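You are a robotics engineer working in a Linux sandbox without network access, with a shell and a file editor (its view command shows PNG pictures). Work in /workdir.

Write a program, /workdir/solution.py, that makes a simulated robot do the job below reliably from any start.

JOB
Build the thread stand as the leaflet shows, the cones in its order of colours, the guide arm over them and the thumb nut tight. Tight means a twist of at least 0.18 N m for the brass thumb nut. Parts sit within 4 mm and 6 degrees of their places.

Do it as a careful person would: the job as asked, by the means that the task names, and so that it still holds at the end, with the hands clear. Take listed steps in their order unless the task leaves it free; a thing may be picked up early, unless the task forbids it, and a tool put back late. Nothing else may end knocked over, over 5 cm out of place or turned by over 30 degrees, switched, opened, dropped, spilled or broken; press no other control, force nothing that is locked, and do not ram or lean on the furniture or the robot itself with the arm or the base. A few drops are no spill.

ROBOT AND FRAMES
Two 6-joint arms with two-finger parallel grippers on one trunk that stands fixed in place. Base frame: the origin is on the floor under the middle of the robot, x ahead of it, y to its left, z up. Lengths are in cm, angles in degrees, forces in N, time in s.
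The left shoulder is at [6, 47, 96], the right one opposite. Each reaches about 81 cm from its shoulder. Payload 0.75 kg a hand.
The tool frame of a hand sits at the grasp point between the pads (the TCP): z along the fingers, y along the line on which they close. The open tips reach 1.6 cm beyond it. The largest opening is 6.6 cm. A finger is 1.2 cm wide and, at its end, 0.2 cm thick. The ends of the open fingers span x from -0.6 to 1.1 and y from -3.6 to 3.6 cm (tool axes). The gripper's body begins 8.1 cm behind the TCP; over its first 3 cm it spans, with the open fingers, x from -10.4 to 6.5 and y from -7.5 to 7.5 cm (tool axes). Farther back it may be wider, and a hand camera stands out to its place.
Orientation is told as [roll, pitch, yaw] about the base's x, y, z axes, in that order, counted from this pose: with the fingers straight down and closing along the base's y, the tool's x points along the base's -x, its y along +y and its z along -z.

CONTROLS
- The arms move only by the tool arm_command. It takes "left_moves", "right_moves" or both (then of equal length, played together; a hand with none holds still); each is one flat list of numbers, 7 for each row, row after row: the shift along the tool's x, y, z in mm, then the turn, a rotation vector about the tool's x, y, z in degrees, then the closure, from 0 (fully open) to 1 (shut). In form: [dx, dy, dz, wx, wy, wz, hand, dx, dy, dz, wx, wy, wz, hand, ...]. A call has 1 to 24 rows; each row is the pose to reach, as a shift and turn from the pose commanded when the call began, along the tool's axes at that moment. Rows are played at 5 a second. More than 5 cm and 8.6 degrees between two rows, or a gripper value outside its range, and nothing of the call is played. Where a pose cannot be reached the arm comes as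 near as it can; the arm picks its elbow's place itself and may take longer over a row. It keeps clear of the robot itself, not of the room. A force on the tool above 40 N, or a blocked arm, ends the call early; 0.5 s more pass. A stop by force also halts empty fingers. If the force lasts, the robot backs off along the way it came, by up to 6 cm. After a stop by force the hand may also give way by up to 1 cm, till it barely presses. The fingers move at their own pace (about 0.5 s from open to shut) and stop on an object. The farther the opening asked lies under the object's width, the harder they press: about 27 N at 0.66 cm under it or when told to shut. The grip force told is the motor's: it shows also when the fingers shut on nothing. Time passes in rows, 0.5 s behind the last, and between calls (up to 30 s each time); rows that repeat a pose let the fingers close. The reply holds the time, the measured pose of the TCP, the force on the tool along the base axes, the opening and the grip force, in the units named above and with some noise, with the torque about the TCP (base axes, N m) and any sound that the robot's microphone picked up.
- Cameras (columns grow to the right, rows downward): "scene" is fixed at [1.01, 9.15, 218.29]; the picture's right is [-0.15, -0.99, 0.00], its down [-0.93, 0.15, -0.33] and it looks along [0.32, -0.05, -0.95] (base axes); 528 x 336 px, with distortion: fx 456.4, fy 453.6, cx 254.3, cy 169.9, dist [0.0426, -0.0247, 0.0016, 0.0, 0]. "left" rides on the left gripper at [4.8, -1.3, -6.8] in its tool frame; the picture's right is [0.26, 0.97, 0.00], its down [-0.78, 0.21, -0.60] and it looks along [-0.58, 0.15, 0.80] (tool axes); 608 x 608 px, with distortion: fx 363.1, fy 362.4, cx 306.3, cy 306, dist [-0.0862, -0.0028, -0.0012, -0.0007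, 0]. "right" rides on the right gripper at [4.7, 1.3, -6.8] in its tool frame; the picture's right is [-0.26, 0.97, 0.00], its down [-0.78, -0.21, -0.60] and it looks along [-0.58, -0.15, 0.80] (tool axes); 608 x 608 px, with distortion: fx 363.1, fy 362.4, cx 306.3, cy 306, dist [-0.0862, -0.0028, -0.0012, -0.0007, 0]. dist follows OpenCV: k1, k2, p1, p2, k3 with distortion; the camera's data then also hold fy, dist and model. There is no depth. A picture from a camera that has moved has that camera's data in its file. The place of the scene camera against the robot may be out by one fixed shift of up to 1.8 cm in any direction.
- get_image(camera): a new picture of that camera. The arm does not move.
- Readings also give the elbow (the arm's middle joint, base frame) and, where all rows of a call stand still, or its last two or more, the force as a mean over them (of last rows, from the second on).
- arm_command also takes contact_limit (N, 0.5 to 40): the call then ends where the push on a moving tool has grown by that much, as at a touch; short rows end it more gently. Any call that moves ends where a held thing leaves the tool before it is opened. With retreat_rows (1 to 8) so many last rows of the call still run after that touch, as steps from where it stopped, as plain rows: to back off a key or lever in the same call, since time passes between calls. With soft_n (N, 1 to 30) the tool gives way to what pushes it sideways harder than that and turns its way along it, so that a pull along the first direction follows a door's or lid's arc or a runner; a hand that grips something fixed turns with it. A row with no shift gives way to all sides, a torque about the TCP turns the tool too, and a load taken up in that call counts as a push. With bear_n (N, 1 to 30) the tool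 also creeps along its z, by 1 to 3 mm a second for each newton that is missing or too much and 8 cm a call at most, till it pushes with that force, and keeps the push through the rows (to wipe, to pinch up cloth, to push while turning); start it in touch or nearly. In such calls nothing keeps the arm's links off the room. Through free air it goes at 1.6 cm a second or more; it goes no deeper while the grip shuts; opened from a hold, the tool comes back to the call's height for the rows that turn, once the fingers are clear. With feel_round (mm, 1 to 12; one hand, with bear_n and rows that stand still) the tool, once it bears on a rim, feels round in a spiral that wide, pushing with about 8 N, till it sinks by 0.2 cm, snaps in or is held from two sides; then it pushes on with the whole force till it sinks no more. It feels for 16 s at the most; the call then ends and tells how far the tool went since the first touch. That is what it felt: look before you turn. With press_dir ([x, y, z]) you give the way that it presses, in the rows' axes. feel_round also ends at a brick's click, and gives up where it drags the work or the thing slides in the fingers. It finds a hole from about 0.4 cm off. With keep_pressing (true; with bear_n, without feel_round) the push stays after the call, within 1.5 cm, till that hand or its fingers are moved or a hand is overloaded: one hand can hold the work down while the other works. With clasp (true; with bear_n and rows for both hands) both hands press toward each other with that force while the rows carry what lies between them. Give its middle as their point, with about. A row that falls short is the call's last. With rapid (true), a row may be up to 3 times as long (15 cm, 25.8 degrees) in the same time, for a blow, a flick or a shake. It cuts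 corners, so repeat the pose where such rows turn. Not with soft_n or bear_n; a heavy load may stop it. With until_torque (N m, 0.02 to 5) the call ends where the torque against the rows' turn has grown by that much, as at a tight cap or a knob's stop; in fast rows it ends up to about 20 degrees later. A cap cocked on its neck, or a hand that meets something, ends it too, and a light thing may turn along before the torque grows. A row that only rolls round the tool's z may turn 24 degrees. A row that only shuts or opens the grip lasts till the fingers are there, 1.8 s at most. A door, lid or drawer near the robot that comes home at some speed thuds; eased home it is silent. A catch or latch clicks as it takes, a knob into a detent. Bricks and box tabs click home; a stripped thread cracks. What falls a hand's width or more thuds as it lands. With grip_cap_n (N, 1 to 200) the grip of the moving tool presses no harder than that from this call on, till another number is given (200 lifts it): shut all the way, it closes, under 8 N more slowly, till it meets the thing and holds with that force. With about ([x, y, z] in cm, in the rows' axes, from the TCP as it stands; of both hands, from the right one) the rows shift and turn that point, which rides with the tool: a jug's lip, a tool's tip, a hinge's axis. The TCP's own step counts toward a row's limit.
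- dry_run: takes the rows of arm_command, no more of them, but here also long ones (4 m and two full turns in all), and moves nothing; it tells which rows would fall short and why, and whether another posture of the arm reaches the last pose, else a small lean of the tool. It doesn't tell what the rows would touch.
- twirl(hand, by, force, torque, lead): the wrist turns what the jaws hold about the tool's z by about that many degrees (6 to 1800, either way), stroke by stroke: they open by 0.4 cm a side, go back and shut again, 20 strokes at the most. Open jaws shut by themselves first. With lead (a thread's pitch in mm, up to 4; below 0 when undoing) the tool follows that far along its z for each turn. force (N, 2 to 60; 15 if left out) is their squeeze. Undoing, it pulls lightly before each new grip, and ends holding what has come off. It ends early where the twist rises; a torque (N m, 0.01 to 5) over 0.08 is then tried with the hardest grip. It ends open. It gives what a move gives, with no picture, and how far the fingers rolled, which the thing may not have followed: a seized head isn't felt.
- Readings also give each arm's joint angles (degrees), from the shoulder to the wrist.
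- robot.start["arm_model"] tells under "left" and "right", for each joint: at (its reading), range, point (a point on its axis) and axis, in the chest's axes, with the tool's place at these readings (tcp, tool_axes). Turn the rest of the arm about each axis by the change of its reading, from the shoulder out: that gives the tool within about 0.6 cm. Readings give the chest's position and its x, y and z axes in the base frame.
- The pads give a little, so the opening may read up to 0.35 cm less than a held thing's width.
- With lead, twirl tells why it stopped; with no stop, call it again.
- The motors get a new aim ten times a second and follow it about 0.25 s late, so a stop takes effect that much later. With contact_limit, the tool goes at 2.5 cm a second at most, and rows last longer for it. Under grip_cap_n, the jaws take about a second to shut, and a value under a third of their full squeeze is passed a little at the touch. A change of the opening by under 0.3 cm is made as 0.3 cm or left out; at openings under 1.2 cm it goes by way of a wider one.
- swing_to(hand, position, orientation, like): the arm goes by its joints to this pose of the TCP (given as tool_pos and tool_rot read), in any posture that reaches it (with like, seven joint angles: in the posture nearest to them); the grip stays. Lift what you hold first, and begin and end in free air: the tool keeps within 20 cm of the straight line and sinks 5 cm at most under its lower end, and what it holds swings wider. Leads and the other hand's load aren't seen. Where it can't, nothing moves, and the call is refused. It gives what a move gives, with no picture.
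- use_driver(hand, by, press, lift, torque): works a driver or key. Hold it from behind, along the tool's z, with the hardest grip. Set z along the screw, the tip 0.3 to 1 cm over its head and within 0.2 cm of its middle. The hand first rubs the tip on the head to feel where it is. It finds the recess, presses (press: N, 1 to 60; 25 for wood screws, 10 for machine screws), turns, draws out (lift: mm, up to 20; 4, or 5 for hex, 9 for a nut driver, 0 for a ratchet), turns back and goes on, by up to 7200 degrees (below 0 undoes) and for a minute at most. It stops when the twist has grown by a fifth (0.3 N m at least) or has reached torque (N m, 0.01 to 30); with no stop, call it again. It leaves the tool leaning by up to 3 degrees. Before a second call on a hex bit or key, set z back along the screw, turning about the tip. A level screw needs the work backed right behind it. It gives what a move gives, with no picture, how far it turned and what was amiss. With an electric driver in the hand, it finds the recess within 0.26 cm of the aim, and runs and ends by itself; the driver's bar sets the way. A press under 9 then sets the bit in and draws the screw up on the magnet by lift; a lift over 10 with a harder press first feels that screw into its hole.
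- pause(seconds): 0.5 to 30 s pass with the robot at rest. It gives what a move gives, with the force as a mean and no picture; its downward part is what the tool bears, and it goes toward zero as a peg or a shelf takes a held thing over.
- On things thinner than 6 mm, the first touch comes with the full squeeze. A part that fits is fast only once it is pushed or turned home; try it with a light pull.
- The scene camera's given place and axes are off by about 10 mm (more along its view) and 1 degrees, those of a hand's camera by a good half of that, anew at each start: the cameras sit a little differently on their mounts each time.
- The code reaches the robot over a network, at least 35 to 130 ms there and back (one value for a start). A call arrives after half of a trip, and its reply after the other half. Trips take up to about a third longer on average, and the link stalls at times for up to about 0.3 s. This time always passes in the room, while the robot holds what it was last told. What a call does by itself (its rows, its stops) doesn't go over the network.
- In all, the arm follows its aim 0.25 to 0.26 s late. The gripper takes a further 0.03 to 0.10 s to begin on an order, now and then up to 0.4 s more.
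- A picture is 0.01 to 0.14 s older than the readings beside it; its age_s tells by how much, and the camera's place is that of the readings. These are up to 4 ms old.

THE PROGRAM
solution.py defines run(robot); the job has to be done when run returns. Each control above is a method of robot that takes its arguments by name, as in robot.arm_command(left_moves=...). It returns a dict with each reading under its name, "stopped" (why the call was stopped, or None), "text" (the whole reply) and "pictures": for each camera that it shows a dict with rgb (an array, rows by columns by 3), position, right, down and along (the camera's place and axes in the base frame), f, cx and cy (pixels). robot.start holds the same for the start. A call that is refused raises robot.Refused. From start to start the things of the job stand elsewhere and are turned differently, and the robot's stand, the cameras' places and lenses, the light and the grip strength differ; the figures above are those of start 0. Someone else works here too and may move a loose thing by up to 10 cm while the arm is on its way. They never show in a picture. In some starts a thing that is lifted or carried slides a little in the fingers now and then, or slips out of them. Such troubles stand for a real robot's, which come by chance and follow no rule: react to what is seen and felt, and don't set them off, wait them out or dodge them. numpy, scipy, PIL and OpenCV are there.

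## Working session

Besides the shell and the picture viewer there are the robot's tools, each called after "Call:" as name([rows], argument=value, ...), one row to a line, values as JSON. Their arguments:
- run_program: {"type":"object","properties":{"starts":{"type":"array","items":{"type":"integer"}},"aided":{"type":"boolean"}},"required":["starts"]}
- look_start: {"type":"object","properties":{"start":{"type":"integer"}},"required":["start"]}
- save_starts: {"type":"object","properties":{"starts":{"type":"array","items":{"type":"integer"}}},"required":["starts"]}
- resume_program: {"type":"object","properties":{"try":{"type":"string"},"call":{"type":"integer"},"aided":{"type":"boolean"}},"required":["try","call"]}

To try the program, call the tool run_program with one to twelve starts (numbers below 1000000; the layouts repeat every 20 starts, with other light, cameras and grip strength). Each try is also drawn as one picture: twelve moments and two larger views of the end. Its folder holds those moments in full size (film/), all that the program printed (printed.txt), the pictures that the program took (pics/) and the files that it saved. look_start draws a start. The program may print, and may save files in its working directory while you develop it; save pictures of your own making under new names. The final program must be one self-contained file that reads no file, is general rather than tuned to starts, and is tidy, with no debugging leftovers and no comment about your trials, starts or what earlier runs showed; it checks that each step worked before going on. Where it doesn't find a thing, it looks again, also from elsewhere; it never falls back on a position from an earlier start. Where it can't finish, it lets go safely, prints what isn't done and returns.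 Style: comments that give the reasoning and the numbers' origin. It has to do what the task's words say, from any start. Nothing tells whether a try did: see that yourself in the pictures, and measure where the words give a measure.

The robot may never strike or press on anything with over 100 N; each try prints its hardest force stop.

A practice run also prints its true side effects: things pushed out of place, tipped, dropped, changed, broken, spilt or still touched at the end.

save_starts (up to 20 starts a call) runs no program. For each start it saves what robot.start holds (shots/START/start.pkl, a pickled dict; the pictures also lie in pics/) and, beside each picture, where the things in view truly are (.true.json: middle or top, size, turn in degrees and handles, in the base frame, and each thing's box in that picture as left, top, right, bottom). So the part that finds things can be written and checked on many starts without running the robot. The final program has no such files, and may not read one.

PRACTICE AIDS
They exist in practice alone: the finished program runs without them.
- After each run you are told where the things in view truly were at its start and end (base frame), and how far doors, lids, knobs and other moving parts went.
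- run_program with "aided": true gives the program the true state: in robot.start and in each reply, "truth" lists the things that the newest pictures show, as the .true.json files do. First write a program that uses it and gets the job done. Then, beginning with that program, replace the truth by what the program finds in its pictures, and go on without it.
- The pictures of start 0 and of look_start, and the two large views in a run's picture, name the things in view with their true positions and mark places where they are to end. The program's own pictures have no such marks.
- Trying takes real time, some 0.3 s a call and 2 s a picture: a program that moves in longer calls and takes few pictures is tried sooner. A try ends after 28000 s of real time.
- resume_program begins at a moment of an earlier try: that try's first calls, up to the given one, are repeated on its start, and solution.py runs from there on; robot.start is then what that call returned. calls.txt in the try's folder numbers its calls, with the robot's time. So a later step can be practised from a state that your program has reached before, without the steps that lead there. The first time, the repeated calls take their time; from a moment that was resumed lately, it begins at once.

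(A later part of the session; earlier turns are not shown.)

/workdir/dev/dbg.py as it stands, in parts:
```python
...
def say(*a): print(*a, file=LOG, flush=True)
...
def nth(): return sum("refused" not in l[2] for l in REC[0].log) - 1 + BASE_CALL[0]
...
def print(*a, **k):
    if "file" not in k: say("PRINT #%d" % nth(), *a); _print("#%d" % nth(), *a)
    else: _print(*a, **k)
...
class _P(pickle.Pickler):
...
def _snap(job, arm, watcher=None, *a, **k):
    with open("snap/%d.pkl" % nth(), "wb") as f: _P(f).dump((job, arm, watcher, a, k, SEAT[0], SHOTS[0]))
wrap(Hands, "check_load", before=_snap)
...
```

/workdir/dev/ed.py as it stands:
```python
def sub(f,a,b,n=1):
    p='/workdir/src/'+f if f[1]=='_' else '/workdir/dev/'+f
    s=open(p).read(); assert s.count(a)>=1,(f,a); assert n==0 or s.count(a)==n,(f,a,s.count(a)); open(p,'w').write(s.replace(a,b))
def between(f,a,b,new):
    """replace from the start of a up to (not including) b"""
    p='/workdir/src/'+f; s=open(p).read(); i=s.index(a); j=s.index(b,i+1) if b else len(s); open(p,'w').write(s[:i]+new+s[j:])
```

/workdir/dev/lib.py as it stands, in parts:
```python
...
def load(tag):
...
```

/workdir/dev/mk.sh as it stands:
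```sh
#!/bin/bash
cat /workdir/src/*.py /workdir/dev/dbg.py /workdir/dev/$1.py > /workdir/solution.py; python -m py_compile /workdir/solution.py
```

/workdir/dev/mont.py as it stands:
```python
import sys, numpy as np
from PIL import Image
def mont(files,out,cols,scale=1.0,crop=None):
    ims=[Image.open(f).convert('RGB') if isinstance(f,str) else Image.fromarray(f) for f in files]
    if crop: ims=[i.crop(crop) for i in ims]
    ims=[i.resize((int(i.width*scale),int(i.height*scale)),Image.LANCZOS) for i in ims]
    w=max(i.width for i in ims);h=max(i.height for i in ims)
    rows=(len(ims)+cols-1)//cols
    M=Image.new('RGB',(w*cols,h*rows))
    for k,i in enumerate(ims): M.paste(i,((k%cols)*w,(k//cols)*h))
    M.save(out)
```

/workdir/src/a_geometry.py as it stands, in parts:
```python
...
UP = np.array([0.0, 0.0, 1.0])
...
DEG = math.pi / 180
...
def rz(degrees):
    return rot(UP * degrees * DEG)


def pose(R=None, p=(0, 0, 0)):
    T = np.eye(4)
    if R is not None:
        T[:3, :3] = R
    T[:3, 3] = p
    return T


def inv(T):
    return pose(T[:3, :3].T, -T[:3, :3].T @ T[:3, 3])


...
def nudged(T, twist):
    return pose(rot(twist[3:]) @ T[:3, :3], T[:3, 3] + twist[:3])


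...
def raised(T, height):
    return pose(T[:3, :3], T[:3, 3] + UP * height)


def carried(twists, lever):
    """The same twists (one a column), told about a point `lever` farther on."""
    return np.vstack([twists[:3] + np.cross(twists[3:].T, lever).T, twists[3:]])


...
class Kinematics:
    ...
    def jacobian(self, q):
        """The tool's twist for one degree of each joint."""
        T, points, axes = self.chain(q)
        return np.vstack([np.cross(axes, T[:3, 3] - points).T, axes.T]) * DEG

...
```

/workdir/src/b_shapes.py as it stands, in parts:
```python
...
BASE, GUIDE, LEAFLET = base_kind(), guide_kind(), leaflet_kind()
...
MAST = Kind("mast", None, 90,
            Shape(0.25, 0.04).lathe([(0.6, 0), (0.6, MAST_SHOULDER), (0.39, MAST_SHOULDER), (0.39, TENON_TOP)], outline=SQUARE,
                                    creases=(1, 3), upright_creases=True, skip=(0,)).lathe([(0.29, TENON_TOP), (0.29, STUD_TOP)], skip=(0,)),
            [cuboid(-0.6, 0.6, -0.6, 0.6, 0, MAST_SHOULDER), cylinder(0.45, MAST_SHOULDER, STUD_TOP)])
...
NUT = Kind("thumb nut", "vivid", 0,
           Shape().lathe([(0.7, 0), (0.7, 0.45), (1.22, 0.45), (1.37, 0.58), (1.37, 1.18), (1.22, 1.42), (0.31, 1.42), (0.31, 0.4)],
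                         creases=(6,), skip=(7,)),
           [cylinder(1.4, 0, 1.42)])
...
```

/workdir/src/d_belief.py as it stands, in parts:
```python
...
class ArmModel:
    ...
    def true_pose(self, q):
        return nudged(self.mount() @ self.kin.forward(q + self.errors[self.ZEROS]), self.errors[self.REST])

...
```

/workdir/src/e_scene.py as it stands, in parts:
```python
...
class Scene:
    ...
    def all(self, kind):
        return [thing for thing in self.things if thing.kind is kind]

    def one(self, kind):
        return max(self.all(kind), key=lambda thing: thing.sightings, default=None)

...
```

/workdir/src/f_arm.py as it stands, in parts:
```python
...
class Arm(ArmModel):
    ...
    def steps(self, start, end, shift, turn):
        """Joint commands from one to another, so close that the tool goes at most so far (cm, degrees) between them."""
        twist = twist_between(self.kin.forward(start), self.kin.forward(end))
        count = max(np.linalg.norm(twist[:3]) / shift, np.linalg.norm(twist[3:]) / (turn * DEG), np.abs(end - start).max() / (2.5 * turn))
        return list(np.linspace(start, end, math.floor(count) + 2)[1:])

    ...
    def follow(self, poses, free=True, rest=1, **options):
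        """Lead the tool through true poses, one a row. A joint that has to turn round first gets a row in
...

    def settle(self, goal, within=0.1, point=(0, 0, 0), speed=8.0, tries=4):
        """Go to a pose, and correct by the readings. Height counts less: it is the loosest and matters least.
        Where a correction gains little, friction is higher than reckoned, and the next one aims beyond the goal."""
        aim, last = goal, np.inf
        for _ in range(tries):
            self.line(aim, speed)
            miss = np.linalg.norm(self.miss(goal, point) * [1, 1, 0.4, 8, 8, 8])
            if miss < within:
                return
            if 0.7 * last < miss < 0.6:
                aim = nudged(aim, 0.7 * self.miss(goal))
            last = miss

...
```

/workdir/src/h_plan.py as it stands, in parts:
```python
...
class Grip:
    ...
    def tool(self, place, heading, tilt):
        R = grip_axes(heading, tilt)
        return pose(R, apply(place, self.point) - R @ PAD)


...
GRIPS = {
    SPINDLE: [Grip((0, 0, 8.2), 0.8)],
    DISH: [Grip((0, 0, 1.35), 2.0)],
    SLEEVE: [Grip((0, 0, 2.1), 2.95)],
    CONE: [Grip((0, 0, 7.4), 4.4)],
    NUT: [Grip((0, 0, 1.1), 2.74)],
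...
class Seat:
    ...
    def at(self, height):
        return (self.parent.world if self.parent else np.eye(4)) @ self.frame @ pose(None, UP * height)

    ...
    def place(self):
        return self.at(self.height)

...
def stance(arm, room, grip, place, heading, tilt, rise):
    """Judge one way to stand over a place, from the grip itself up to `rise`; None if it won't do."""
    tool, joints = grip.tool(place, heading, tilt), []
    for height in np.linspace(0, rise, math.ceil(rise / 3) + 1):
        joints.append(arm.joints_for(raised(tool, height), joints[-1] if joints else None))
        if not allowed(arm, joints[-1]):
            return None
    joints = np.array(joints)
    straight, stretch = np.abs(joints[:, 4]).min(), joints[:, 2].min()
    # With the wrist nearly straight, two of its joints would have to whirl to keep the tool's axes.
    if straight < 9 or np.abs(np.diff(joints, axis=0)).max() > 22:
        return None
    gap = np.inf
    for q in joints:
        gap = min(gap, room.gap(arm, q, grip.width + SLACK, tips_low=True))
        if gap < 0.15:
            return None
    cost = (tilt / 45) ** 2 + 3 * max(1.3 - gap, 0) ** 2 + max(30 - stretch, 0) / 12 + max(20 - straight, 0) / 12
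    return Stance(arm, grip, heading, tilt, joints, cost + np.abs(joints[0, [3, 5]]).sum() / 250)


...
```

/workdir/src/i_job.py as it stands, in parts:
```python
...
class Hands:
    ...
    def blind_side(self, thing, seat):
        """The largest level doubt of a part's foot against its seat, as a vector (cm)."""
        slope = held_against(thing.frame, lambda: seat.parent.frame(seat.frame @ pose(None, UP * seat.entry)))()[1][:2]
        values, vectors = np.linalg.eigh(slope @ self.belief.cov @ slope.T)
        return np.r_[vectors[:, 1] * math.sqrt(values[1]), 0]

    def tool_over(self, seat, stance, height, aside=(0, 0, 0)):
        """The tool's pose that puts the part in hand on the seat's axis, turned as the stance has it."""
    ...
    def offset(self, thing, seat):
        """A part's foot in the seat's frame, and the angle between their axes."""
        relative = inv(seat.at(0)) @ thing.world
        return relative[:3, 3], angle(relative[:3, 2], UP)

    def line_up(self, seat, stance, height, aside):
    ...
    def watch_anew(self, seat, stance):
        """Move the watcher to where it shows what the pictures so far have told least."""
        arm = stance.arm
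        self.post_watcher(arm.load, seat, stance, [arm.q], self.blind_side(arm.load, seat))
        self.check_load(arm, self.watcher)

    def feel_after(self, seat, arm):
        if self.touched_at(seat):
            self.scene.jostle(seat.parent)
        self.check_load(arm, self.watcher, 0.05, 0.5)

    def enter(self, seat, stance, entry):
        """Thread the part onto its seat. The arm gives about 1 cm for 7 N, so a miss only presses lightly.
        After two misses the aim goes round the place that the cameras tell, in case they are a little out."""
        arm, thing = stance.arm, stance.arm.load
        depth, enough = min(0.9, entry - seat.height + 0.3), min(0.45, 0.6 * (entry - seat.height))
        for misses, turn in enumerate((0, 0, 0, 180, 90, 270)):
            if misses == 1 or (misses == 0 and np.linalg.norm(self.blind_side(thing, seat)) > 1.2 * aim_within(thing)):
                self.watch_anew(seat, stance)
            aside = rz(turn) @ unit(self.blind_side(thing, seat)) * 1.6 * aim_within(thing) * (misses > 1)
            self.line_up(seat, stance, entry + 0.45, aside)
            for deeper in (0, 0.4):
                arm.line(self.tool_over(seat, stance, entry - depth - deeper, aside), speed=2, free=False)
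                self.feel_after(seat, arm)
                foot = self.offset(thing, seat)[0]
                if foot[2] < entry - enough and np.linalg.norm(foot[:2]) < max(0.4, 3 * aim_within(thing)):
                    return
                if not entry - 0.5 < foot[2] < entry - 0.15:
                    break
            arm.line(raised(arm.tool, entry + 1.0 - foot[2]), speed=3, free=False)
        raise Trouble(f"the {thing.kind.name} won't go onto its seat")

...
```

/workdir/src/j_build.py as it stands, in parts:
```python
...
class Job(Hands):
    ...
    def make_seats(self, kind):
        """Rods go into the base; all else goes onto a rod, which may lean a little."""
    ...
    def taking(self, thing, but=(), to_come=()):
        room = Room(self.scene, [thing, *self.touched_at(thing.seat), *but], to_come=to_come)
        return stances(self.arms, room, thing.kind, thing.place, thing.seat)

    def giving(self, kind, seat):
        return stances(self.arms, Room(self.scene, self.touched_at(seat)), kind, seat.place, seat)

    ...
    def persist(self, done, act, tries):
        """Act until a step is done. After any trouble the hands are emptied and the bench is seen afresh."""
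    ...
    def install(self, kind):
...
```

```bash
cd /workdir/dev; cat > ms.py <<'E'
from lib import *
class _U(pickle.Unpickler):
    def persistent_load(self,p): return None if p[0]=='robot' else GRIPS[globals()[p[1]]][p[2]] if p[0]=='grip' else globals()[p[1]]
job,=_U(open('/workdir/runs/017_start48/ck_mast.pkl','rb')).load()
sc=job.scene; base=sc.one(BASE); print(base.place[:3,3]); mast=sc.one(MAST)
sc.things=[t for t in sc.things if t.kind not in (GUIDE,NUT)]
P0=[t.place.copy() for t in sc.things]; b0=base.place[:3,3].copy()
for x0,y0 in ((50,0),(50,-5),(50,5),(55,0),(55,-5),(55,5),(55,-10),(60,0)):
    for t,p in zip(sc.things,P0): t.place=pose(None,[x0-5.5-b0[0],y0-b0[1],0])@p
    seat=job.make_seats(MAST)[0]; tk=job.taking(mast); gv=job.giving(MAST,seat)
    print(x0,y0)
    L=sorted([(tk[k].cost+gv[k].cost+k[1].cost,k) for k in tk if k in gv],key=lambda o:o[0])
    for c,k in L[:7]: print('   %.1f'%c,k[0].side,k[1].point[2],k[1].facing,'tilt',k[2],'take h%.0f c%.1f el%.0f wr%.0f'%(tk[k].heading,tk[k].cost,tk[k].joints[:,2].min(),np.abs(tk[k].joints[:,4]).min()),'give h%.0f c%.1f'%(gv[k].heading,gv[k].cost),'el %.0f..%.0f'%(gv[k].joints[:,2].min(),gv[k].joints[:,2].max()))
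E
python ms.py
```

```text
[44.26 -0.18  0.  ]
50 0
   2.7 right 17.6 0 tilt 43 take h-1 c1.4 el114 wr20 give h-0 c1.3 el 34..49
   3.0 right 17.6 0 tilt 36 take h-1 c0.9 el108 wr26 give h90 c2.0 el 18..44
   3.1 right 20.1 0 tilt 43 take h-1 c1.3 el114 wr23 give h-0 c1.3 el 30..46
   3.6 right 17.6 0 tilt 50 take h269 c1.9 el59 wr101 give h-0 c1.7 el 45..56
   3.6 right 21.5 30 tilt 36 take h29 c0.9 el107 wr31 give h30 c0.8 el 43..56
   3.7 right 21.5 45 tilt 36 take h44 c1.0 el104 wr39 give h45 c0.6 el 46..59
   3.9 right 21.5 60 tilt 36 take h329 c1.1 el97 wr54 give h60 c0.8 el 44..57
50 -5
   1.2 right 17.6 0 tilt 28 take h-1 c0.5 el104 wr33 give h-0 c0.7 el 35..52
   1.7 right 20.1 0 tilt 28 take h-1 c0.5 el104 wr38 give h-0 c0.7 el 32..48
   1.9 right 17.6 0 tilt 36 take h-1 c0.8 el111 wr22 give h-0 c1.0 el 49..62
   2.3 right 20.1 0 tilt 36 take h-1 c0.8 el111 wr27 give h-0 c1.0 el 47..59
   2.9 right 17.6 0 tilt 43 take h269 c1.5 el69 wr91 give h-0 c1.4 el 58..68
   3.1 right 21.5 30 tilt 28 take h29 c0.6 el101 wr43 give h30 c0.5 el 46..59
   3.1 right 21.5 45 tilt 28 take h44 c0.7 el98 wr49 give h45 c0.4 el 48..61
50 5
   3.9 right 17.6 0 tilt 50 take h269 c1.9 el44 wr108 give h90 c2.0 el 26..44
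   4.2 right 17.6 0 tilt 56 take h-1 c2.1 el119 wr30 give h90 c2.1 el 40..51
   4.3 right 21.5 30 tilt 43 take h29 c1.2 el111 wr19 give h30 c1.1 el 31..47
   4.3 right 21.5 45 tilt 43 take h44 c1.3 el108 wr30 give h45 c1.0 el 40..53
   4.5 right 21.5 60 tilt 43 take h59 c1.4 el103 wr43 give h60 c1.0 el 38..51
   4.7 right 20.1 0 tilt 50 take h-1 c1.9 el114 wr26 give h90 c2.3 el 22..40
   4.8 right 20.1 0 tilt 56 take h269 c2.2 el42 wr115 give h90 c2.1 el 38..48
55 0
   4.2 right 17.6 0 tilt 56 take h-1 c2.1 el114 wr20 give h-0 c2.1 el 35..47
   4.3 right 21.5 30 tilt 43 take h29 c1.2 el103 wr25 give h30 c1.1 el 38..51
   4.3 right 21.5 45 tilt 43 take h44 c1.4 el98 wr37 give h45 c0.9 el 41..54
   4.5 right 21.5 60 tilt 43 take h329 c1.4 el90 wr52 give h60 c1.1 el 36..50
   4.7 right 20.1 0 tilt 56 take h269 c2.2 el31 wr112 give h-0 c2.0 el 32..44
   5.0 right 17.6 0 tilt 64 take h-1 c2.4 el120 wr23 give h-0 c2.6 el 46..54
   5.1 right 21.5 45 tilt 50 take h44 c1.8 el104 wr34 give h45 c1.3 el 55..64
55 -5
   2.3 right 17.6 0 tilt 36 take h-1 c0.8 el100 wr25 give h-0 c1.5 el 23..45
   2.8 right 17.6 0 tilt 43 take h269 c1.5 el50 wr96 give h-0 c1.3 el 42..55
   3.0 right 20.1 0 tilt 43 take h-1 c1.2 el107 wr19 give h-0 c1.3 el 39..52
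   3.6 right 17.6 0 tilt 50 take h269 c1.9 el49 wr99 give h-0 c1.7 el 52..62
   3.7 right 21.5 30 tilt 36 take h29 c0.9 el97 wr36 give h30 c0.7 el 44..57
   3.7 right 21.5 45 tilt 36 take h44 c1.0 el93 wr46 give h45 c0.7 el 45..57
   3.9 right 21.5 60 tilt 36 take h329 c1.1 el91 wr50 give h60 c0.8 el 40..54
55 5
   5.0 right 21.5 45 tilt 50 take h44 c1.8 el103 wr29 give h45 c1.2 el 33..47
   5.5 right 21.5 60 tilt 50 take h329 c1.8 el88 wr57 give h60 c1.7 el 27..44
   5.8 right 21.5 45 tilt 56 take h314 c2.2 el78 wr73 give h45 c1.6 el 47..56
   5.9 right 21.5 30 tilt 50 take h299 c1.8 el60 wr87 give h30 c2.1 el 23..42
   6.0 right 21.5 30 tilt 56 take h299 c2.2 el62 wr88 give h30 c1.8 el 41..52
   6.0 right 21.5 60 tilt 56 take h329 c2.2 el91 wr58 give h60 c1.8 el 43..53
   6.3 right 17.6 0 tilt 72 take h-1 c2.9 el119 wr36 give h90 c3.4 el 28..37
55 -10
   1.1 right 17.6 0 tilt 28 take h-1 c0.4 el94 wr35 give h-0 c0.7 el 36..53
   1.6 right 20.1 0 tilt 28 take h-1 c0.4 el94 wr40 give h-0 c0.6 el 33..49
   1.7 right 17.6 0 tilt 36 take h-1 c0.7 el102 wr23 give h-0 c1.0 el 51..64
   2.2 right 20.1 0 tilt 36 take h-1 c0.7 el102 wr27 give h-0 c1.0 el 50..60
   2.9 right 17.6 0 tilt 43 take h269 c1.5 el59 wr90 give h-0 c1.3 el 61..71
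   3.1 right 21.5 30 tilt 28 take h29 c0.6 el90 wr48 give h30 c0.4 el 44..58
   3.1 right 20.1 0 tilt 43 take h-1 c1.3 el108 wr16 give h-0 c1.3 el 59..68
60 0
   5.1 right 21.5 45 tilt 50 take h44 c1.8 el91 wr37 give h45 c1.3 el 31..46
   5.3 right 21.5 30 tilt 50 take h29 c1.7 el97 wr21 give h30 c1.6 el 27..44
   5.8 right 21.5 45 tilt 56 take h314 c2.2 el74 wr67 give h45 c1.7 el 46..55
   5.9 right 21.5 30 tilt 56 take h299 c2.2 el56 wr84 give h30 c1.8 el 43..53
   6.0 right 17.6 0 tilt 72 take h-1 c2.8 el114 wr27 give h-0 c3.2 el 33..41
   6.1 right 21.5 60 tilt 56 take h329 c2.2 el87 wr51 give h60 c1.9 el 38..49
   6.6 right 20.1 0 tilt 72 take h-1 c2.9 el114 wr27 give h-0 c3.2 el 32..40
```

```bash
cd /workdir/dev; python - <<'E'
from ed import *
sub('f_arm.py','''    def settle(self, goal,''','''    def sparing(self, goal, point):
        """The goal or, where the shoulder would have to turn round for a small step, the nearest pose without it.
        Crossing the shoulder's band shakes the other joints, and the wrist can put the point in place as well."""
        weights = np.array([1, 1, 0.4, 5, 5, 5])  # a degree of lean counts like 0.09 cm
        slope, miss = carried(self.kin.jacobian(self.q), self.tool[:3, :3] @ point), self.miss(goal, point)
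        if not -0.6 < np.linalg.solve(slope, miss)[1] * self.way[1] < 0:
            return goal
        slope[:, 1] = 0
        step = np.linalg.lstsq(slope * weights[:, None], miss * weights, rcond=None)[0]
        return self.true_pose(self.q + step) if np.linalg.norm((miss - slope @ step) * weights) < 0.08 else goal

    def settle(self, goal,''')
sub('f_arm.py',"            self.line(aim, speed)\n","            self.line(self.sparing(aim, point), speed)\n")
sub('h_plan.py',"max(30 - stretch, 0) / 12","max(45 - stretch, 0) ** 2 / 400")
sub('i_job.py','''    def enter(self, seat''','''    def sink(self, seat, stance, heights, aside, gain=0.7):
        """Go down in short steps. What the readings show the foot to stray by is added to the next step's aim."""
        arm, lead = stance.arm, np.zeros(3)
        foot = arm.load.place[:3, 3]
        for height in heights:
            goal = self.tool_over(seat, stance, height, aside)
            arm.line(arm.sparing(pose(None, lead) @ goal, foot), speed=2, free=False)
            lead[:2] = np.clip(lead[:2] + gain * arm.miss(goal, foot)[:2], -0.5, 0.5)

    def stir(self, seat, stance, height, shift=0.35, lean=1.2):
        """Under a light push, lead the part twice round its place: that slips it off a ledge, and frees it where it binds."""
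        arm, goal = stance.arm, self.tool_over(seat, stance, height)
        foot = pose(None, arm.load.place[:3, 3])
        twists = [min(k / 2, (16 - k) / 2, 1) * np.r_[shift * rz(45 * k)[:, 0], lean * DEG * (rz(-45 * k)[:, 0] + UP * math.sin(k))] for k in range(17)]
        arm.follow([nudged(goal @ foot, twist) @ inv(foot) for twist in twists], free=False)

    def enter(self, seat''')
E
cat > m9.py <<'E'
def main(robot):
    self = job = Job(robot)
    Job.clear_ahead = lambda self, kind: None
    job.persist(lambda: job.scene.all(MAST), job.survey, 3)
    real = Hands.enter
    def enter(self, seat, stance, entry):
        arm, thing = stance.arm, stance.arm.load
        if np.linalg.norm(self.blind_side(thing, seat)) > 0.1: self.watch_anew(seat, stance)
        for k in range(16):
            H, heights, gain = [(0.6, (0.3, 0, -0.3, -0.6, -0.9), 0.7), (1.0, (0.6, 0.25, -0.1, -0.5, -0.9), 0.7), (0.45, (-0.9,), 0), (1.0, (0.65, 0.3, -0.9), 0.8)][k % 4]
            aside = np.zeros(3) if k < 12 else rz(90 * k + 45)[:, 0] * 0.2
            n = nth()
            self.line_up(seat, stance, entry + H, aside)
            say("X try", k, "v", k % 4, "lineup calls", nth() - n, "miss", arm.miss(self.tool_over(seat, stance, entry + H, aside), thing.place[:3, 3])[:3], "el %.0f" % arm.q[2])
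            TR = []
            line = arm.line
            def spy(*a, **kw):
                r = line(*a, **kw); TR.append((inv(seat.at(entry)) @ thing.world)[:3, 3]); return r
            arm.line = spy
            self.sink(seat, stance, entry + np.array(heights), aside, gain)
            del arm.line
            self.feel_after(seat, arm)
            foot = self.offset(thing, seat)[0] - entry * UP
            say("X   ", *TR, "seen", foot, "IN" if foot[2] < -0.45 else "")
            for shift, lean in ((0.35, 0), (0.35, 1.2)):
                if foot[2] > -0.45:
                    self.stir(seat, stance, entry - 0.8, shift, lean); rd = (inv(seat.at(entry)) @ thing.world)[:3, 3]
                    self.feel_after(seat, arm); foot = self.offset(thing, seat)[0] - entry * UP
                    say("X    stir", shift, lean, rd, "seen", foot, "IN" if foot[2] < -0.45 else "")
            arm.line(raised(arm.tool, 1.8 - foot[2]), speed=3, free=False)
        real(self, seat, stance, entry)
    Hands.enter = enter
    job.install(MAST)
E
python - <<'E'
from ed import *
sub('dbg.py','''    with open("snap/%d.pkl" % nth(), "wb") as f: _P(f)''','''    if "line" in arm.__dict__: return
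    with open("snap/%d.pkl" % nth(), "wb") as f: _P(f)''')
E
./mk.sh m9
```

```text
(no output)
```

Call:
run_program(starts=[53,60], aided=true)

```text
start 53: the program ran to its end; ended at 1245 s after 1126 calls; force stops 0; side effects: none; picture: runs/026_start53/film.png
truly, at the start (base frame, cm): spindle middle [50.0, -20.0, 79.3], turned -90.0 degrees; cone dish middle [32.3, 18.9, 74.8], turned -110.0 degrees; tapered sleeve middle [33.2, -10.7, 75.6], turned -5.0 degrees; overlock cone middle [45.8, 29.9, 79.0], turned -46.0 degrees; spindle middle [50.0, -24.5, 79.3], turned -90.0 degrees; cone dish middle [42.4, 19.2, 74.8], turned -98.0 degrees; tapered sleeve middle [51.2, -15.7, 75.6], turned -65.0 degrees; overlock cone middle [55.1, 30.9, 79.0], turned -98.0 degrees; spindle middle [50.0, -29.0, 79.3], turned -90.0 degrees; cone dish middle [50.7, 18.9, 74.8], turned -87.0 degrees; tapered sleeve middle [56.6, -23.9, 75.6], turned -29.0 degrees; overlock cone middle [32.6, 29.3, 79.0], turned 144.0 degrees; square mast middle [50.0, -34.5, 85.6], turned -90.0 degrees; thread guide arm middle [34.6, -27.4, 74.9], turned 72.0 degrees; brass thumb nut middle [31.4, -1.7, 74.7], turned 148.0 degrees; thread stand leaflet middle [64.7, 4.0, 87.3], turned -90.0 degrees
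truly, at the end (base frame, cm): spindle middle [50.0, -20.0, 79.3], turned -90.0 degrees; cone dish middle [32.3, 18.9, 74.8], turned -110.0 degrees; overlock cone middle [45.8, 29.9, 79.0], turned -46.0 degrees; spindle middle [50.0, -24.5, 79.3], turned -90.0 degrees; cone dish middle [42.4, 19.2, 74.8], turned -98.0 degrees; tapered sleeve middle [51.2, -15.7, 75.6], turned -65.0 degrees; overlock cone middle [55.1, 30.9, 79.0], turned -98.0 degrees; spindle middle [50.0, -29.0, 79.3], turned -90.0 degrees; cone dish middle [50.7, 18.9, 74.8], turned -87.0 degrees; tapered sleeve middle [56.6, -23.9, 75.6], turned -29.0 degrees; overlock cone middle [32.6, 29.3, 79.0], turned 144.0 degrees; square mast middle [50.5, 0.0, 86.0], turned 1.0 degrees; thread guide arm middle [34.6, -27.4, 74.9], turned 72.0 degrees; brass thumb nut middle [31.4, -1.7, 74.7], turned 148.0 degrees; thread stand leaflet middle [64.7, 4.0, 87.3], turned -90.0 degrees
#627 the mast doesn't sit right

start 60: the program ran to its end; ended at 4445 s after 3801 calls; force stops 0; side effects: none; picture: runs/026_start60/film.png
truly, at the start (base frame, cm): spindle middle [60.0, -20.0, 79.3], turned -90.0 degrees; cone dish middle [42.0, 20.7, 74.8], turned -111.0 degrees; tapered sleeve middle [40.0, 11.0, 75.6], turned 34.0 degrees; overlock cone middle [53.8, 30.5, 79.0], turned 179.0 degrees; spindle middle [60.0, -24.5, 79.3], turned -90.0 degrees; cone dish middle [52.2, 22.1, 74.8], turned 146.0 degrees; tapered sleeve middle [39.1, -9.7, 75.6], turned 115.0 degrees; overlock cone middle [69.3, 30.7, 79.0], turned 25.0 degrees; spindle middle [60.0, -29.0, 79.3], turned -90.0 degrees; cone dish middle [60.9, 20.5, 74.8], turned -90.0 degrees; tapered sleeve middle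 [45.4, 0.5, 75.6], turned 5.0 degrees; overlock cone middle [46.1, 32.0, 79.0], turned -91.0 degrees; square mast middle [60.0, -34.5, 85.6], turned -90.0 degrees; thread guide arm middle [45.7, -25.4, 74.9], turned -53.0 degrees; brass thumb nut middle [46.0, -9.4, 74.7], turned 38.0 degrees
truly, at the end (base frame, cm): spindle middle [60.0, -20.0, 79.3], turned -90.0 degrees; cone dish middle [42.0, 20.7, 74.8], turned -111.0 degrees; tapered sleeve middle [40.0, 11.0, 75.6], turned 34.0 degrees; overlock cone middle [53.8, 30.5, 79.0], turned 179.0 degrees; spindle middle [60.0, -24.5, 79.3], turned -90.0 degrees; cone dish middle [52.2, 22.1, 74.8], turned 146.0 degrees; tapered sleeve middle [39.1, -9.7, 75.6], turned 115.0 degrees; overlock cone middle [69.3, 30.7, 79.0], turned 25.0 degrees; spindle middle [60.0, -29.0, 79.3], turned -90.0 degrees; cone dish middle [60.9, 20.5, 74.8], turned -90.0 degrees; tapered sleeve middle [45.4, 0.5, 75.6], turned 5.0 degrees; overlock cone middle [46.1, 32.0, 79.0], turned -91.0 degrees; square mast middle [60.5, 0.0, 86.0], turned 0.0 degrees; thread guide arm middle [45.7, -25.4, 74.9], turned -53.0 degrees; brass thumb nut middle [46.0, -9.4, 74.7], turned 38.0 degrees; thread stand leaflet middle [74.7, 4.0, 87.3], turned -90.0 degrees
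#160 the right arm can't follow the path; trying again
#161 the right arm can't get the mast there as it holds it
#660 the right arm can't follow the path; trying again
#661 the right arm can't get the mast there as it holds it
#1218 the right arm can't follow the path; trying again
#1250 the right arm can't follow the path; trying again
#1252 the right arm can't get the mast there as it holds it
#1254 no clear way for the right arm
#1980 the right arm can't follow the path; trying again
#1982 the right arm doesn't reach there; trying again
#1986 no clear way for the right arm
#2707 the right arm can't follow the path; trying again
#2825 the right arm can't follow the path; trying again
#2826 the right arm can't get the mast there as it holds it
```

```bash
cd /workdir/runs; grep -E "^X|TAKE|PUT|PRINT" 026_start53/dbg.txt | tr -s ' ' | cut -c1-210 | head -75
```

```text
TAKE #33 mast17 [ 51.17 -34.11 0.59] right tilt 43 heading 1 grip [ 0. 0. 17.6] cost 1.4 cpu 24
PUT #43 [51.43 0.38 1.01] heading 90 cost 1.8 watcher True
X try 0 v 0 lineup calls 20 miss [-0.28 -0.17 -0.02] el 37
X [0.04 0.03 0.14] [ 0.08 -0.06 -0.06] [ 0.1 -0.02 -0.2 ] [ 0.14 0.05 -0.19] [ 0.16 0.07 -0.2 ] seen [ 0.35 0.15 -0.24] 
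X stir 0.35 0 [0.18 0.25 0.45] seen [0.4 0.27 0.37] 
X stir 0.35 1.2 [-0.03 0.1 -0.31] seen [ 0.12 0.11 -0.39] 
X try 1 v 1 lineup calls 20 miss [-0.2 -0. 0.34] el 38
X [-0.05 -0.08 0.57] [ 0.04 -0.05 0.27] [0.08 0.01 0.21] [-0.11 -0.03 -0.41] [-0.02 0.08 -0.39] seen [ 0.12 0.05 -0.43] 
X stir 0.35 0 [-0.3 -0.02 -0.89] seen [-0.03 0.03 -0.96] IN
X try 2 v 2 lineup calls 16 miss [-0.21 -0.11 0.05] el 40
X [ 0.18 0.2 -0.16] seen [ 0.39 0.22 -0.21] 
X stir 0.35 0 [-0.15 0. -0.84] seen [ 0.01 0.04 -0.94] IN
X try 3 v 3 lineup calls 20 miss [-0.02 -0. 0.34] el 39
X [-0.02 -0.09 0.59] [ 0.08 -0.05 0.15] [ 0.07 0.15 -0.39] seen [ 0.14 0.06 -0.45] 
X stir 0.35 0 [-0.21 0.06 -0.84] seen [ 0.01 0.02 -0.91] IN
X try 4 v 0 lineup calls 19 miss [-0.19 -0.19 -0.4 ] el 42
X [0.17 0.1 0.62] [ 0.03 -0.03 0.13] [ 0.09 -0.01 -0.03] [-0.11 -0. -0.38] [-0.06 0.08 -0.37] seen [ 0.14 0.07 -0.44] 
X stir 0.35 0 [-0.2 -0.07 -0.83] seen [ 0.03 0.02 -0.89] IN
X try 5 v 1 lineup calls 20 miss [-0.33 -0.1 0.07] el 43
X [0.12 0.07 1.02] [ 0.08 -0.04 0.25] [-0.15 -0.01 -0.39] [-0.13 -0.01 -0.38] [ 0.04 0.17 -0.34] seen [ 0.15 0.06 -0.42] 
X stir 0.35 0 [-0.2 -0.04 -0.75] seen [ 0.02 0.02 -0.81] IN
X try 6 v 2 lineup calls 18 miss [-0.13 -0.09 0.21] el 44
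X [-0.14 -0.05 -0.98] seen [ 0.04 -0.02 -1.07] IN
X try 7 v 3 lineup calls 15 miss [-0.03 0. 0.04] el 44
X [-0. -0.01 1.11] [0.1 0.02 0.54] [-0.04 0.08 -0.34] seen [ 0.16 0.09 -0.39] 
X stir 0.35 0 [-0.22 -0.14 -0.73] seen [ 0. 0.04 -0.81] IN
X try 8 v 0 lineup calls 20 miss [-0.28 -0.02 -0.04] el 44
X [ 0.12 -0.06 0.77] [ 0.14 -0.08 0.28] [-0.05 -0.1 -0.32] [-0.03 0.09 -0.35] [-0.09 0.14 -0.8 ] seen [ 0.05 -0.01 -0.88] IN
X try 9 v 1 lineup calls 20 miss [0.1 0.01 0.45] el 44
X [ 0.08 -0.02 0.24] [ 0.02 -0.11 -0.06] [ 0.03 -0.06 -0.24] [-0.03 0.09 -0.36] [ 0.02 0.23 -0.36] seen [ 0.19 0.05 -0.42] 
X stir 0.35 0 [ 0.04 0.25 -0.18] seen [ 0.34 0.08 -0.26] 
X stir 0.35 1.2 [ 0.12 0.44 -0.2 ] seen [ 0.42 0.23 -0.27] 
X try 10 v 2 lineup calls 14 miss [-0.21 -0.04 0.01] el 48
X [ 0.26 0.1 -0.02] seen [ 0.44 0.17 -0.1 ] 
X stir 0.35 0 [ 0.05 -0.04 -0.31] seen [ 0.17 -0.02 -0.39] 
X stir 0.35 1.2 [-0.04 0.41 -0.18] seen [ 0.13 0.4 -0.25] 
X try 11 v 3 lineup calls 15 miss [-0.14 -0.14 0.02] el 48
X [-0.14 -0.14 0.81] [0.25 0.06 0.39] [ 0.33 0.21 -0.2 ] seen [ 0.51 0.2 -0.26] 
X stir 0.35 0 [0.33 0.15 0.01] seen [ 0.55 0.29 -0.06] 
X stir 0.35 1.2 [-0. 0.13 -0.92] seen [ 0.15 -0.04 -0.97] IN
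X try 12 v 0 lineup calls 10 miss [-0.02 0.03 0.18] el 48
X [0.22 0.13 0.5 ] [0.26 0.13 0.29] [ 0.11 0.09 -0.26] [ 0.18 0.13 -0.22] [ 0.16 0.22 -0.39] seen [ 0.26 0.03 -0.44] 
X stir 0.35 0 [-0.17 -0.18 -1.08] seen [ 0.03 -0.04 -1.13] IN
X try 13 v 1 lineup calls 20 miss [-0.36 -0.12 -0.06] el 50
X [0.02 0.27 1.18] [0.06 0.28 0.87] [-0.26 0.1 0.2 ] [-0.12 0.13 0.15] [ 0.01 0.26 -0.16] seen [ 0.15 0.27 -0.25] 
X stir 0.35 0 [-0.03 -0.07 -0.85] seen [ 0.13 -0.04 -0.91] IN
X try 14 v 2 lineup calls 15 miss [-0.21 -0.05 0.13] el 52
X [ 0.07 -0.03 -0.02] seen [ 0.22 0.03 -0.09] 
X stir 0.35 0 [-0.07 -0.01 -0.46] seen [ 0.15 -0.02 -0.53] IN
X try 15 v 3 lineup calls 18 miss [-0.33 -0.08 0.09] el 49
X [ 0.08 -0.22 0.6 ] [ 0.19 -0.15 0.6 ] [ 0.32 -0.03 -0.15] seen [ 0.46 -0.02 -0.24] 
X stir 0.35 0 [ 0.13 -0.05 -0.08] seen [ 0.32 0.01 -0.14] 
X stir 0.35 1.2 [-0.14 0.22 -0.42] seen [ 0.11 0.04 -0.48] IN
PRINT #627 the mast doesn't sit right
TAKE #630 mast17 [51.44 1.03 0.85] left tilt 43 heading 270 grip [ 0. 0. 17.6] cost 1.5 cpu 193
PUT #640 [51.42 0.52 1. ] heading 271 cost 2.7 watcher True
X try 0 v 0 lineup calls 10 miss [0.01 0.02 0.14] el 42
X [-0.03 0.14 0.34] [-0.1 0.03 -0.02] [ 0.06 -0.01 -0.32] [ 0.08 -0.01 -0.31] [ 0.14 -0.1 -0.31] seen [ 0.1 -0.05 -0.25] 
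X stir 0.35 0 [-0.01 0.05 -1.02] seen [ 0.03 0.01 -1.01] IN
X try 1 v 1 lineup calls 20 miss [0.13 0.18 0.05] el 43
X [-0.01 -0.09 0.75] [-0.02 -0.01 0.38] [ 0.07 -0.01 0.23] [ 0.12 -0.05 -0.08] [ 0.15 -0.05 -0.2 ] seen [ 0.22 -0.17 -0.14] 
X stir 0.35 0 [ 0.03 -0.18 -0.16] seen [ 0.2 -0.06 -0.14] 
X stir 0.35 1.2 [-0.06 -0.05 -0.77] seen [ 0.01 -0.01 -0.72] IN
X try 2 v 2 lineup calls 20 miss [0. 0.17 0.35] el 47
X [ 0.04 0.03 -0.66] seen [ 0.07 -0.01 -0.63] IN
X try 3 v 3 lineup calls 18 miss [-0.1 0.14 -0.06] el 47
X [0.09 0.06 1.15] [ 0.08 -0.16 0.52] [ 0. -0.22 -0.1 ] seen [ 0.05 -0.44 -0.06] 
X stir 0.35 0 [ 0.07 -0.11 -0.92] seen [ 0.08 -0.01 -0.87] IN
X try 4 v 0 lineup calls 20 miss [0.18 0.08 0.33] el 50
X [-0.27 -0.05 0.07] [-0.06 0.22 -0.27] [ 0.01 0.1 -0.54] [ 0.03 -0.02 -0.69] [ 0.16 -0.26 -0.87] seen [ 0.11 -0.02 -0.82] IN
X try 5 v 1 lineup calls 15 miss [-0.12 0.18 -0.21] el 50
X [ 0.1 -0.03 0.69] [0.07 0.03 0.43] [-0.06 -0.01 -0.19] [ 0.05 -0.07 -0.17] [ 0.08 0.05 -0.28] seen [ 0.15 -0.1 -0.21] 
X stir 0.35 0 [ 0.01 -0.08 -0.78] seen [ 0.06 -0.03 -0.73] IN
X try 6 v 2 lineup calls 16 miss [0.05 0.05 0.36] el 53
X [ 0.05 0.02 -0.26] seen [ 0.14 -0.1 -0.21] 
```

```bash
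cd /workdir/runs; grep -E "^X|TAKE|PUT|PRINT|TROUBLE" 026_start60/dbg.txt | tr -s ' ' | cut -c1-210 | head -34; grep -B12 -m1 TROUBLE 026_start60/dbg.txt | cut -c1-170
```

```text
TAKE #33 mast17 [ 59.98 -35.04 0.59] right tilt 50 heading 44 grip [ 0. 0. 21.5] cost 1.8 cpu 24
PUT #45 [60.7 -0.56 1.01] heading 45 cost 1.8 watcher True
X try 0 v 0 lineup calls 20 miss [0.08 0.12 0.04] el 32
X [-0.21 -0.17 -0.05] [ 0.19 0.17 -0.06] [-0.39 -0.37 -0.87] [ 0.24 0.17 -0.85] [-0.21 -0.14 -1.69] seen [ 0.09 -0.01 -1.8 ] IN
X try 1 v 1 lineup calls 20 miss [0.04 0.3 0.34] el 30
X [-0.04 -0.03 0.43] [-0.03 -0.01 0.18] [0.03 0.09 0.07] [-0.02 0. -0.35] [-0.03 -0.02 -1.08] seen [ 0.25 0.06 -1.19] IN
X try 2 v 2 lineup calls 20 miss [-0.2 0.13 0.14] el 29
X [ 0.07 -0.13 -0.92] seen [ 0.36 0.05 -1.02] IN
X try 3 v 3 lineup calls 20 miss [-0.22 0.3 0.27] el 23
X [-0.02 -0.35 0.48] [0.21 0.14 0.35] [ 0.02 0.07 -0.98] seen [ 0.26 0.02 -1.07] IN
TROUBLE in follow 160 Trouble the right arm can't follow the path
PRINT #160 the right arm can't follow the path; trying again
PRINT #161 the right arm can't get the mast there as it holds it
PUT #163 [ 60.12 -34.95 0.6 ] heading 45 cost 1.6 watcher True
X try 0 v 0 lineup calls 19 miss [-0.07 0.05 0.1 ] el 86
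X [0.06 0.02 0.57] [0.29 0.19 0.1 ] [0.3 0.2 0.11] [ 0.12 -0.12 0.12] [ 0.15 -0.13 0.09] seen [ 0.31 -0.08 0.02] 
X stir 0.35 0 [ 0.08 0.01 -0.74] seen [ 0.08 -0.07 -0.84] IN
X try 1 v 1 lineup calls 20 miss [-0.15 0.23 0.14] el 86
X [0.15 0.07 0.95] [-0.04 0.03 0.38] [-0.02 0.01 -0.27] [-0.02 0.08 -0.64] [-0.01 0.04 -0.68] seen [ 0.02 -0.09 -0.73] IN
X try 2 v 2 lineup calls 20 miss [ 0.07 -0.18 0.31] el 86
X [0.73 0.47 0.14] seen [0.85 0.5 0.04] 
X stir 0.35 0 [-0.29 -0.01 -0.99] seen [-0.04 -0.05 -1.09] IN
X try 3 v 3 lineup calls 19 miss [0.03 0.05 0.12] el 84
X [-0.12 0.04 0.67] [-0.13 0.04 0.06] [-0.08 0.03 -1.05] seen [ 0.01 -0.05 -1.12] IN
X try 4 v 0 lineup calls 15 miss [-0.02 0.04 0.01] el 84
X [0.1 0.1 0.54] [-0. 0.2 0.25] [-0.03 0.06 0.03] [ 0.07 -0.02 -0.45] [ 0.07 -0.06 -0.5 ] seen [ 0.11 -0.14 -0.59] IN
X try 5 v 1 lineup calls 20 miss [-0.06 0.13 0.16] el 84
X [0.1 0.01 0.68] [-0.14 0.05 0.31] [-0.02 0.07 -0.02] [ 0.01 0.08 -0.38] [ 0.11 0.07 -0.76] seen [ 0.09 -0.06 -0.82] IN
X try 6 v 2 lineup calls 14 miss [-0.03 0.04 0.16] el 86
X [ 0.02 -0.05 -0.86] seen [ 0.06 -0.14 -0.94] IN
X try 7 v 3 lineup calls 20 miss [-0.08 0.05 0.03] el 85
X [0.01 0.07 1.07] [0.03 0.21 0.44] [0.72 0.27 0.16] seen [0.42 0.02 0.05] 
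X stir 0.35 0 [0.66 0.27 0.15] seen [0.52 0.1 0.08] 
X stir 0.35 1.2 [0.64 0.15 0.15] seen [0.91 0.13 0.04] 
   held #150 o56r+0.69/2/0.9 o57l+0.64/1/0.6 [0.45 0.02 0.76] pitch 47.8 roll 0.4 sd [0.08 0.08 0.1 ]
   #151 line r z28.6 miss [0.11 0.2  0.8 ] [ 0.39 -0.4   0.07] t192 F[-0.8, -0.6, 1.7] M[-0.06, 0.12, 0.03] w0.45 g30
   #152 line r z28.6 miss [-0.15  0.24  0.03] [0.32 0.15 0.12] t193 F[-10.9, -9.2, -3.4] M[0.17, -0.11, 0.0] w0.45 g30
   #153 line r z28.6 miss [-0.15  0.2   0.17] [0.2  0.18 0.18] t195 F[12.6, 9.5, 1.9] M[-0.11, 0.06, 0.0] w0.45 g30
   held #155 o58r+0.70/3/0.8 o59l+0.62/1/0.8 [0.45 0.03 0.75] pitch 47.8 roll 0.4 sd [0.08 0.09 0.1 ]
X try 3 v 3 lineup calls 20 miss [-0.22  0.3   0.27] el 23
   #156 line r z28.2 miss [0.02 0.35 0.17] [ 0.29 -0.03  0.35] t197 F[2.9, 2.1, -3.5] M[0.01, -0.1, -0.03] w0.45 g30
   #157 line r z27.9 miss [-0.19  0.14 -0.05] [ 0.25  0.17 -0.01] t198 F[-9.4, -7.5, -3.6] M[0.11, -0.17, -0.05] w0.45 g30
   #158 line r z26.7 miss [-0.17  0.1   0.08] [0.17 0.1  0.02] t200 F[16.7, 12.2, 2.2] M[-0.14, 0.08, 0.02] w0.45 g30
   held #160 o60r+0.70/3/1.0 o61l+0.62/2/0.4 [0.46 0.02 0.75] pitch 47.5 roll 0.6 sd [0.09 0.09 0.11]
   offset [0.26 0.02 4.13] lean 0.5 yaw 0.0 entry 5.20 height 1.00
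X    [-0.02 -0.35  0.48] [0.21 0.14 0.35] [ 0.02  0.07 -0.98] seen [ 0.26  0.02 -1.07] IN
TROUBLE in follow 160 Trouble the right arm can't follow the path
```

```bash
cd /workdir/runs; awk '/X try 3 v 3/{f=1} f' 026_start53/dbg.txt | head -48 | tr -s ' ' | cut -c1-130
```

```text
X try 3 v 3 lineup calls 20 miss [-0.02 -0. 0.34] el 39
 #156 line r z24.4 miss [0.02 0.09 0.06] [ 0.03 0.16 -0.22] t197 F[16.2, 11.7, 2.2] M[-0.19, 0.13, 0.14] w1.11 g33
 #157 line r z24.1 miss [-0.06 0.12 0.15] [ 0.05 0.16 -0.14] t198 F[14.5, 10.1, 0.2] M[-0.1, 0.04, 0.05] w1.11 g33
 #158 line r z22.8 miss [-0.1 -0.08 -0.52] [-0.35 0.1 0.25] t200 F[13.6, 8.4, 5.4] M[-0.4, 0.26, 0.11] w1.11 g33
 held #160 o66r+0.60/3/1.7 o67l+0.70/3/1.6 [0.32 0.03 1.02] pitch 44.6 roll 0.1 sd [0.05 0.06 0.06]
 offset [0.14 0.06 4.75] lean 0.1 yaw -0.6 entry 5.20 height 1.00
X [-0.02 -0.09 0.59] [ 0.08 -0.05 0.15] [ 0.07 0.15 -0.39] seen [ 0.14 0.06 -0.45] 
 held #163 o68r+0.62/3/0.7 o69l+0.69/3/0.6 [0.31 0.03 1.03] pitch 45.0 roll 0.2 sd [0.05 0.06 0.06]
 offset [0.01 0.02 4.29] lean 0.1 yaw -0.0 entry 5.20 height 1.00
X stir 0.35 0 [-0.21 0.06 -0.84] seen [ 0.01 0.02 -0.91] IN
 #164 line r z25.6 miss [ 0.22 -0.02 0.69] [ 0.32 -0.46 -0.26] t210 F[-12.2, -8.4, -4.2] M[0.17, -0.12, -0.13] w1.11 g33
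 LINEUP #164 [0. 0. 0.]
 #165 line r z24.4 miss [-0.12 0.09 0.11] [ 0.32 -0.04 0.17] t211 F[14.7, 11.8, 1.2] M[-0.17, 0.06, 0.13] w1.11 g33
 #166 line r z24.4 miss [-0.2 -0.12 0.03] [-0.33 0.16 0.07] t212 F[6.1, 3.9, -2.0] M[0.06, -0.07, -0.08] w1.11 g33
 #167 line r z24.4 miss [-0.09 0.1 0.02] [0.04 0.03 0.18] t213 F[10.1, 7.9, 0.3] M[0.15, -0.12, -0.16] w1.11 g33
 held #169 o70r+0.63/2/0.5 o71l+0.68/2/1.1 [0.32 0.03 1.03] pitch 45.1 roll 0.2 sd [0.05 0.06 0.06]
 #170 line r z24.4 miss [ 0.15 0.05 -0.16] [ 0.08 -0.23 0.07] t215 F[3.4, 2.1, -2.2] M[-0.13, 0.01, 0.07] w1.11 g32
 #171 line r z24.4 miss [ 0.05 0. -0.1 ] [-0.02 -0.03 -0.01] t216 F[15.1, 10.1, 1.1] M[-0.22, 0.11, 0.18] w1.11 g33
 held #173 o72r+0.63/2/0.5 o73l+0.69/2/0.5 [0.32 0.03 1.03] pitch 45.2 roll 0.2 sd [0.05 0.06 0.06]
 #174 line r z24.4 miss [ 0.17 0.09 -0.08] [ 0.13 -0.09 -0.18] t219 F[7.2, 6.3, -0.5] M[0.06, -0.14, -0.12] w1.11 g33
 #175 line r z24.4 miss [0.09 0.13 0.24] [ 0.18 -0.01 -0.06] t220 F[8.9, 6.9, -1.1] M[-0.09, 0.04, 0.05] w1.11 g33
 #176 line r z24.5 miss [0.05 0.02 0.36] [ 0.12 -0.06 -0.2 ] t221 F[-14.5, -9.7, -3.3] M[0.11, -0.14, -0.12] w1.11 g33
 held #178 o74r+0.63/2/0.5 o75l+0.70/2/0.3 [0.32 0.03 1.02] pitch 45.2 roll 0.2 sd [0.05 0.06 0.06]
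 #179 line r z24.4 miss [-0. -0.06 0.2 ] [-0.03 -0.19 0.1 ] t223 F[16.8, 11.7, 1.4] M[-0.16, 0.14, 0.14] w1.11 g33
 #180 line r z24.4 miss [0.09 0.05 0.12] [ 0.01 -0.12 -0. ] t224 F[-0.2, 0.4, -4.0] M[0.04, -0.19, -0.18] w1.11 g32
 #181 line r z24.4 miss [ 0.06 -0.08 -0.36] [-0.19 0.01 -0.3 ] t225 F[9.3, 6.6, -1.2] M[-0.11, 0.09, 0.1] w1.11 g33
 held #183 o76r+0.61/2/0.4 o77l+0.68/2/0.5 [0.32 0.03 1.02] pitch 45.2 roll 0.2 sd [0.05 0.06 0.06]
X try 4 v 0 lineup calls 19 miss [-0.19 -0.19 -0.4 ] el 42
 #184 line r z24.1 miss [-0.16 -0.1 -0.32] [-0.25 0.4 0.01] t228 F[14.9, 8.8, 1.0] M[-0.12, 0.13, 0.16] w1.11 g33
 #185 line r z23.8 miss [-0.15 -0.04 -0.13] [-0.05 0.13 0.23] t229 F[15.3, 10.6, 0.0] M[-0.18, 0.09, 0.17] w1.11 g33
 #186 line r z23.5 miss [-0.23 -0.04 -0.27] [-0.14 0.25 0.25] t230 F[14.7, 9.2, 0.4] M[-0.19, 0.11, 0.14] w1.11 g33
 #187 line r z23.2 miss [-0.09 -0.04 -0.22] [-0.1 0.05 0.29] t231 F[15.7, 11.0, 1.1] M[-0.19, 0.15, 0.13] w1.11 g33
 #188 line r z22.9 miss [-0.05 -0.14 -0.54] [-0.32 0.05 0.08] t232 F[14.0, 9.7, 2.7] M[-0.34, 0.22, 0.16] w1.11 g34
 held #190 o78r+0.62/3/0.5 o79l+0.70/3/0.6 [0.33 0.03 1.03] pitch 45.5 roll 0.2 sd [0.05 0.06 0.06]
 offset [0.14 0.07 4.76] lean 0.4 yaw -0.4 entry 5.20 height 1.00
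X [0.17 0.1 0.62] [ 0.03 -0.03 0.13] [ 0.09 -0.01 -0.03] [-0.11 -0. -0.38] [-0.06 0.08 -0.37] seen [ 0.14 0.07 -0.44] 
 held #193 o80r+0.60/3/0.5 o81l+0.68/3/0.3 [0.32 0.03 1.03] pitch 45.4 roll 0.3 sd [0.05 0.06 0.06]
 offset [0.03 0.02 4.31] lean 0.2 yaw -0.3 entry 5.20 height 1.00
X stir 0.35 0 [-0.2 -0.07 -0.83] seen [ 0.03 0.02 -0.89] IN
 #194 line r z25.6 miss [ 0.35 -0. 0.73] [ 0.17 -0.49 -0.2 ] t243 F[-7.3, -5.7, -2.0] M[0.02, 0.09, 0.12] w1.11 g33
 LINEUP #194 [0. 0. 0.]
 #195 line r z24.8 miss [0.18 0.06 0.17] [ 0.11 -0.5 0.03] t244 F[-12.2, -8.4, -2.7] M[0.02, 0.11, 0.05] w1.11 g34
 #196 line r z24.8 miss [0. 0.06 0.16] [ 0.13 -0.11 0.06] t245 F[-11.5, -9.2, -2.4] M[0.03, 0.08, 0.06] w1.11 g33
 #197 line r z24.8 miss [-0.05 0.05 -0.11] [ 0.09 0.15 -0.18] t246 F[-9.1, -6.8, -2.3] M[0.0, -0.08, -0.03] w1.11 g34
 held #199 o82r+0.62/2/0.4 o83l+0.70/2/0.6 [0.32 0.03 1.03] pitch 45.5 roll 0.3 sd [0.05 0.06 0.06]
 #200 line r z24.8 miss [ 0.09 -0.1 -0.06] [-0.15 -0.16 -0.17] t248 F[15.4, 10.6, 0.7] M[-0.15, 0.07, 0.13] w1.11 g33
 #201 line r z24.8 miss [ 0.13 -0.09 -0.05] [-0.15 -0.17 -0.26] t249 F[10.6, 6.8, -1.4] M[-0.15, 0.04, 0.1] w1.11 g33
 #202 line r z24.7 miss [ 0.02 -0.06 -0.13] [-0.08 0.07 -0.18] t250 F[15.0, 10.1, 0.1] M[-0.02, 0.15, 0.13] w1.11 g33
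```

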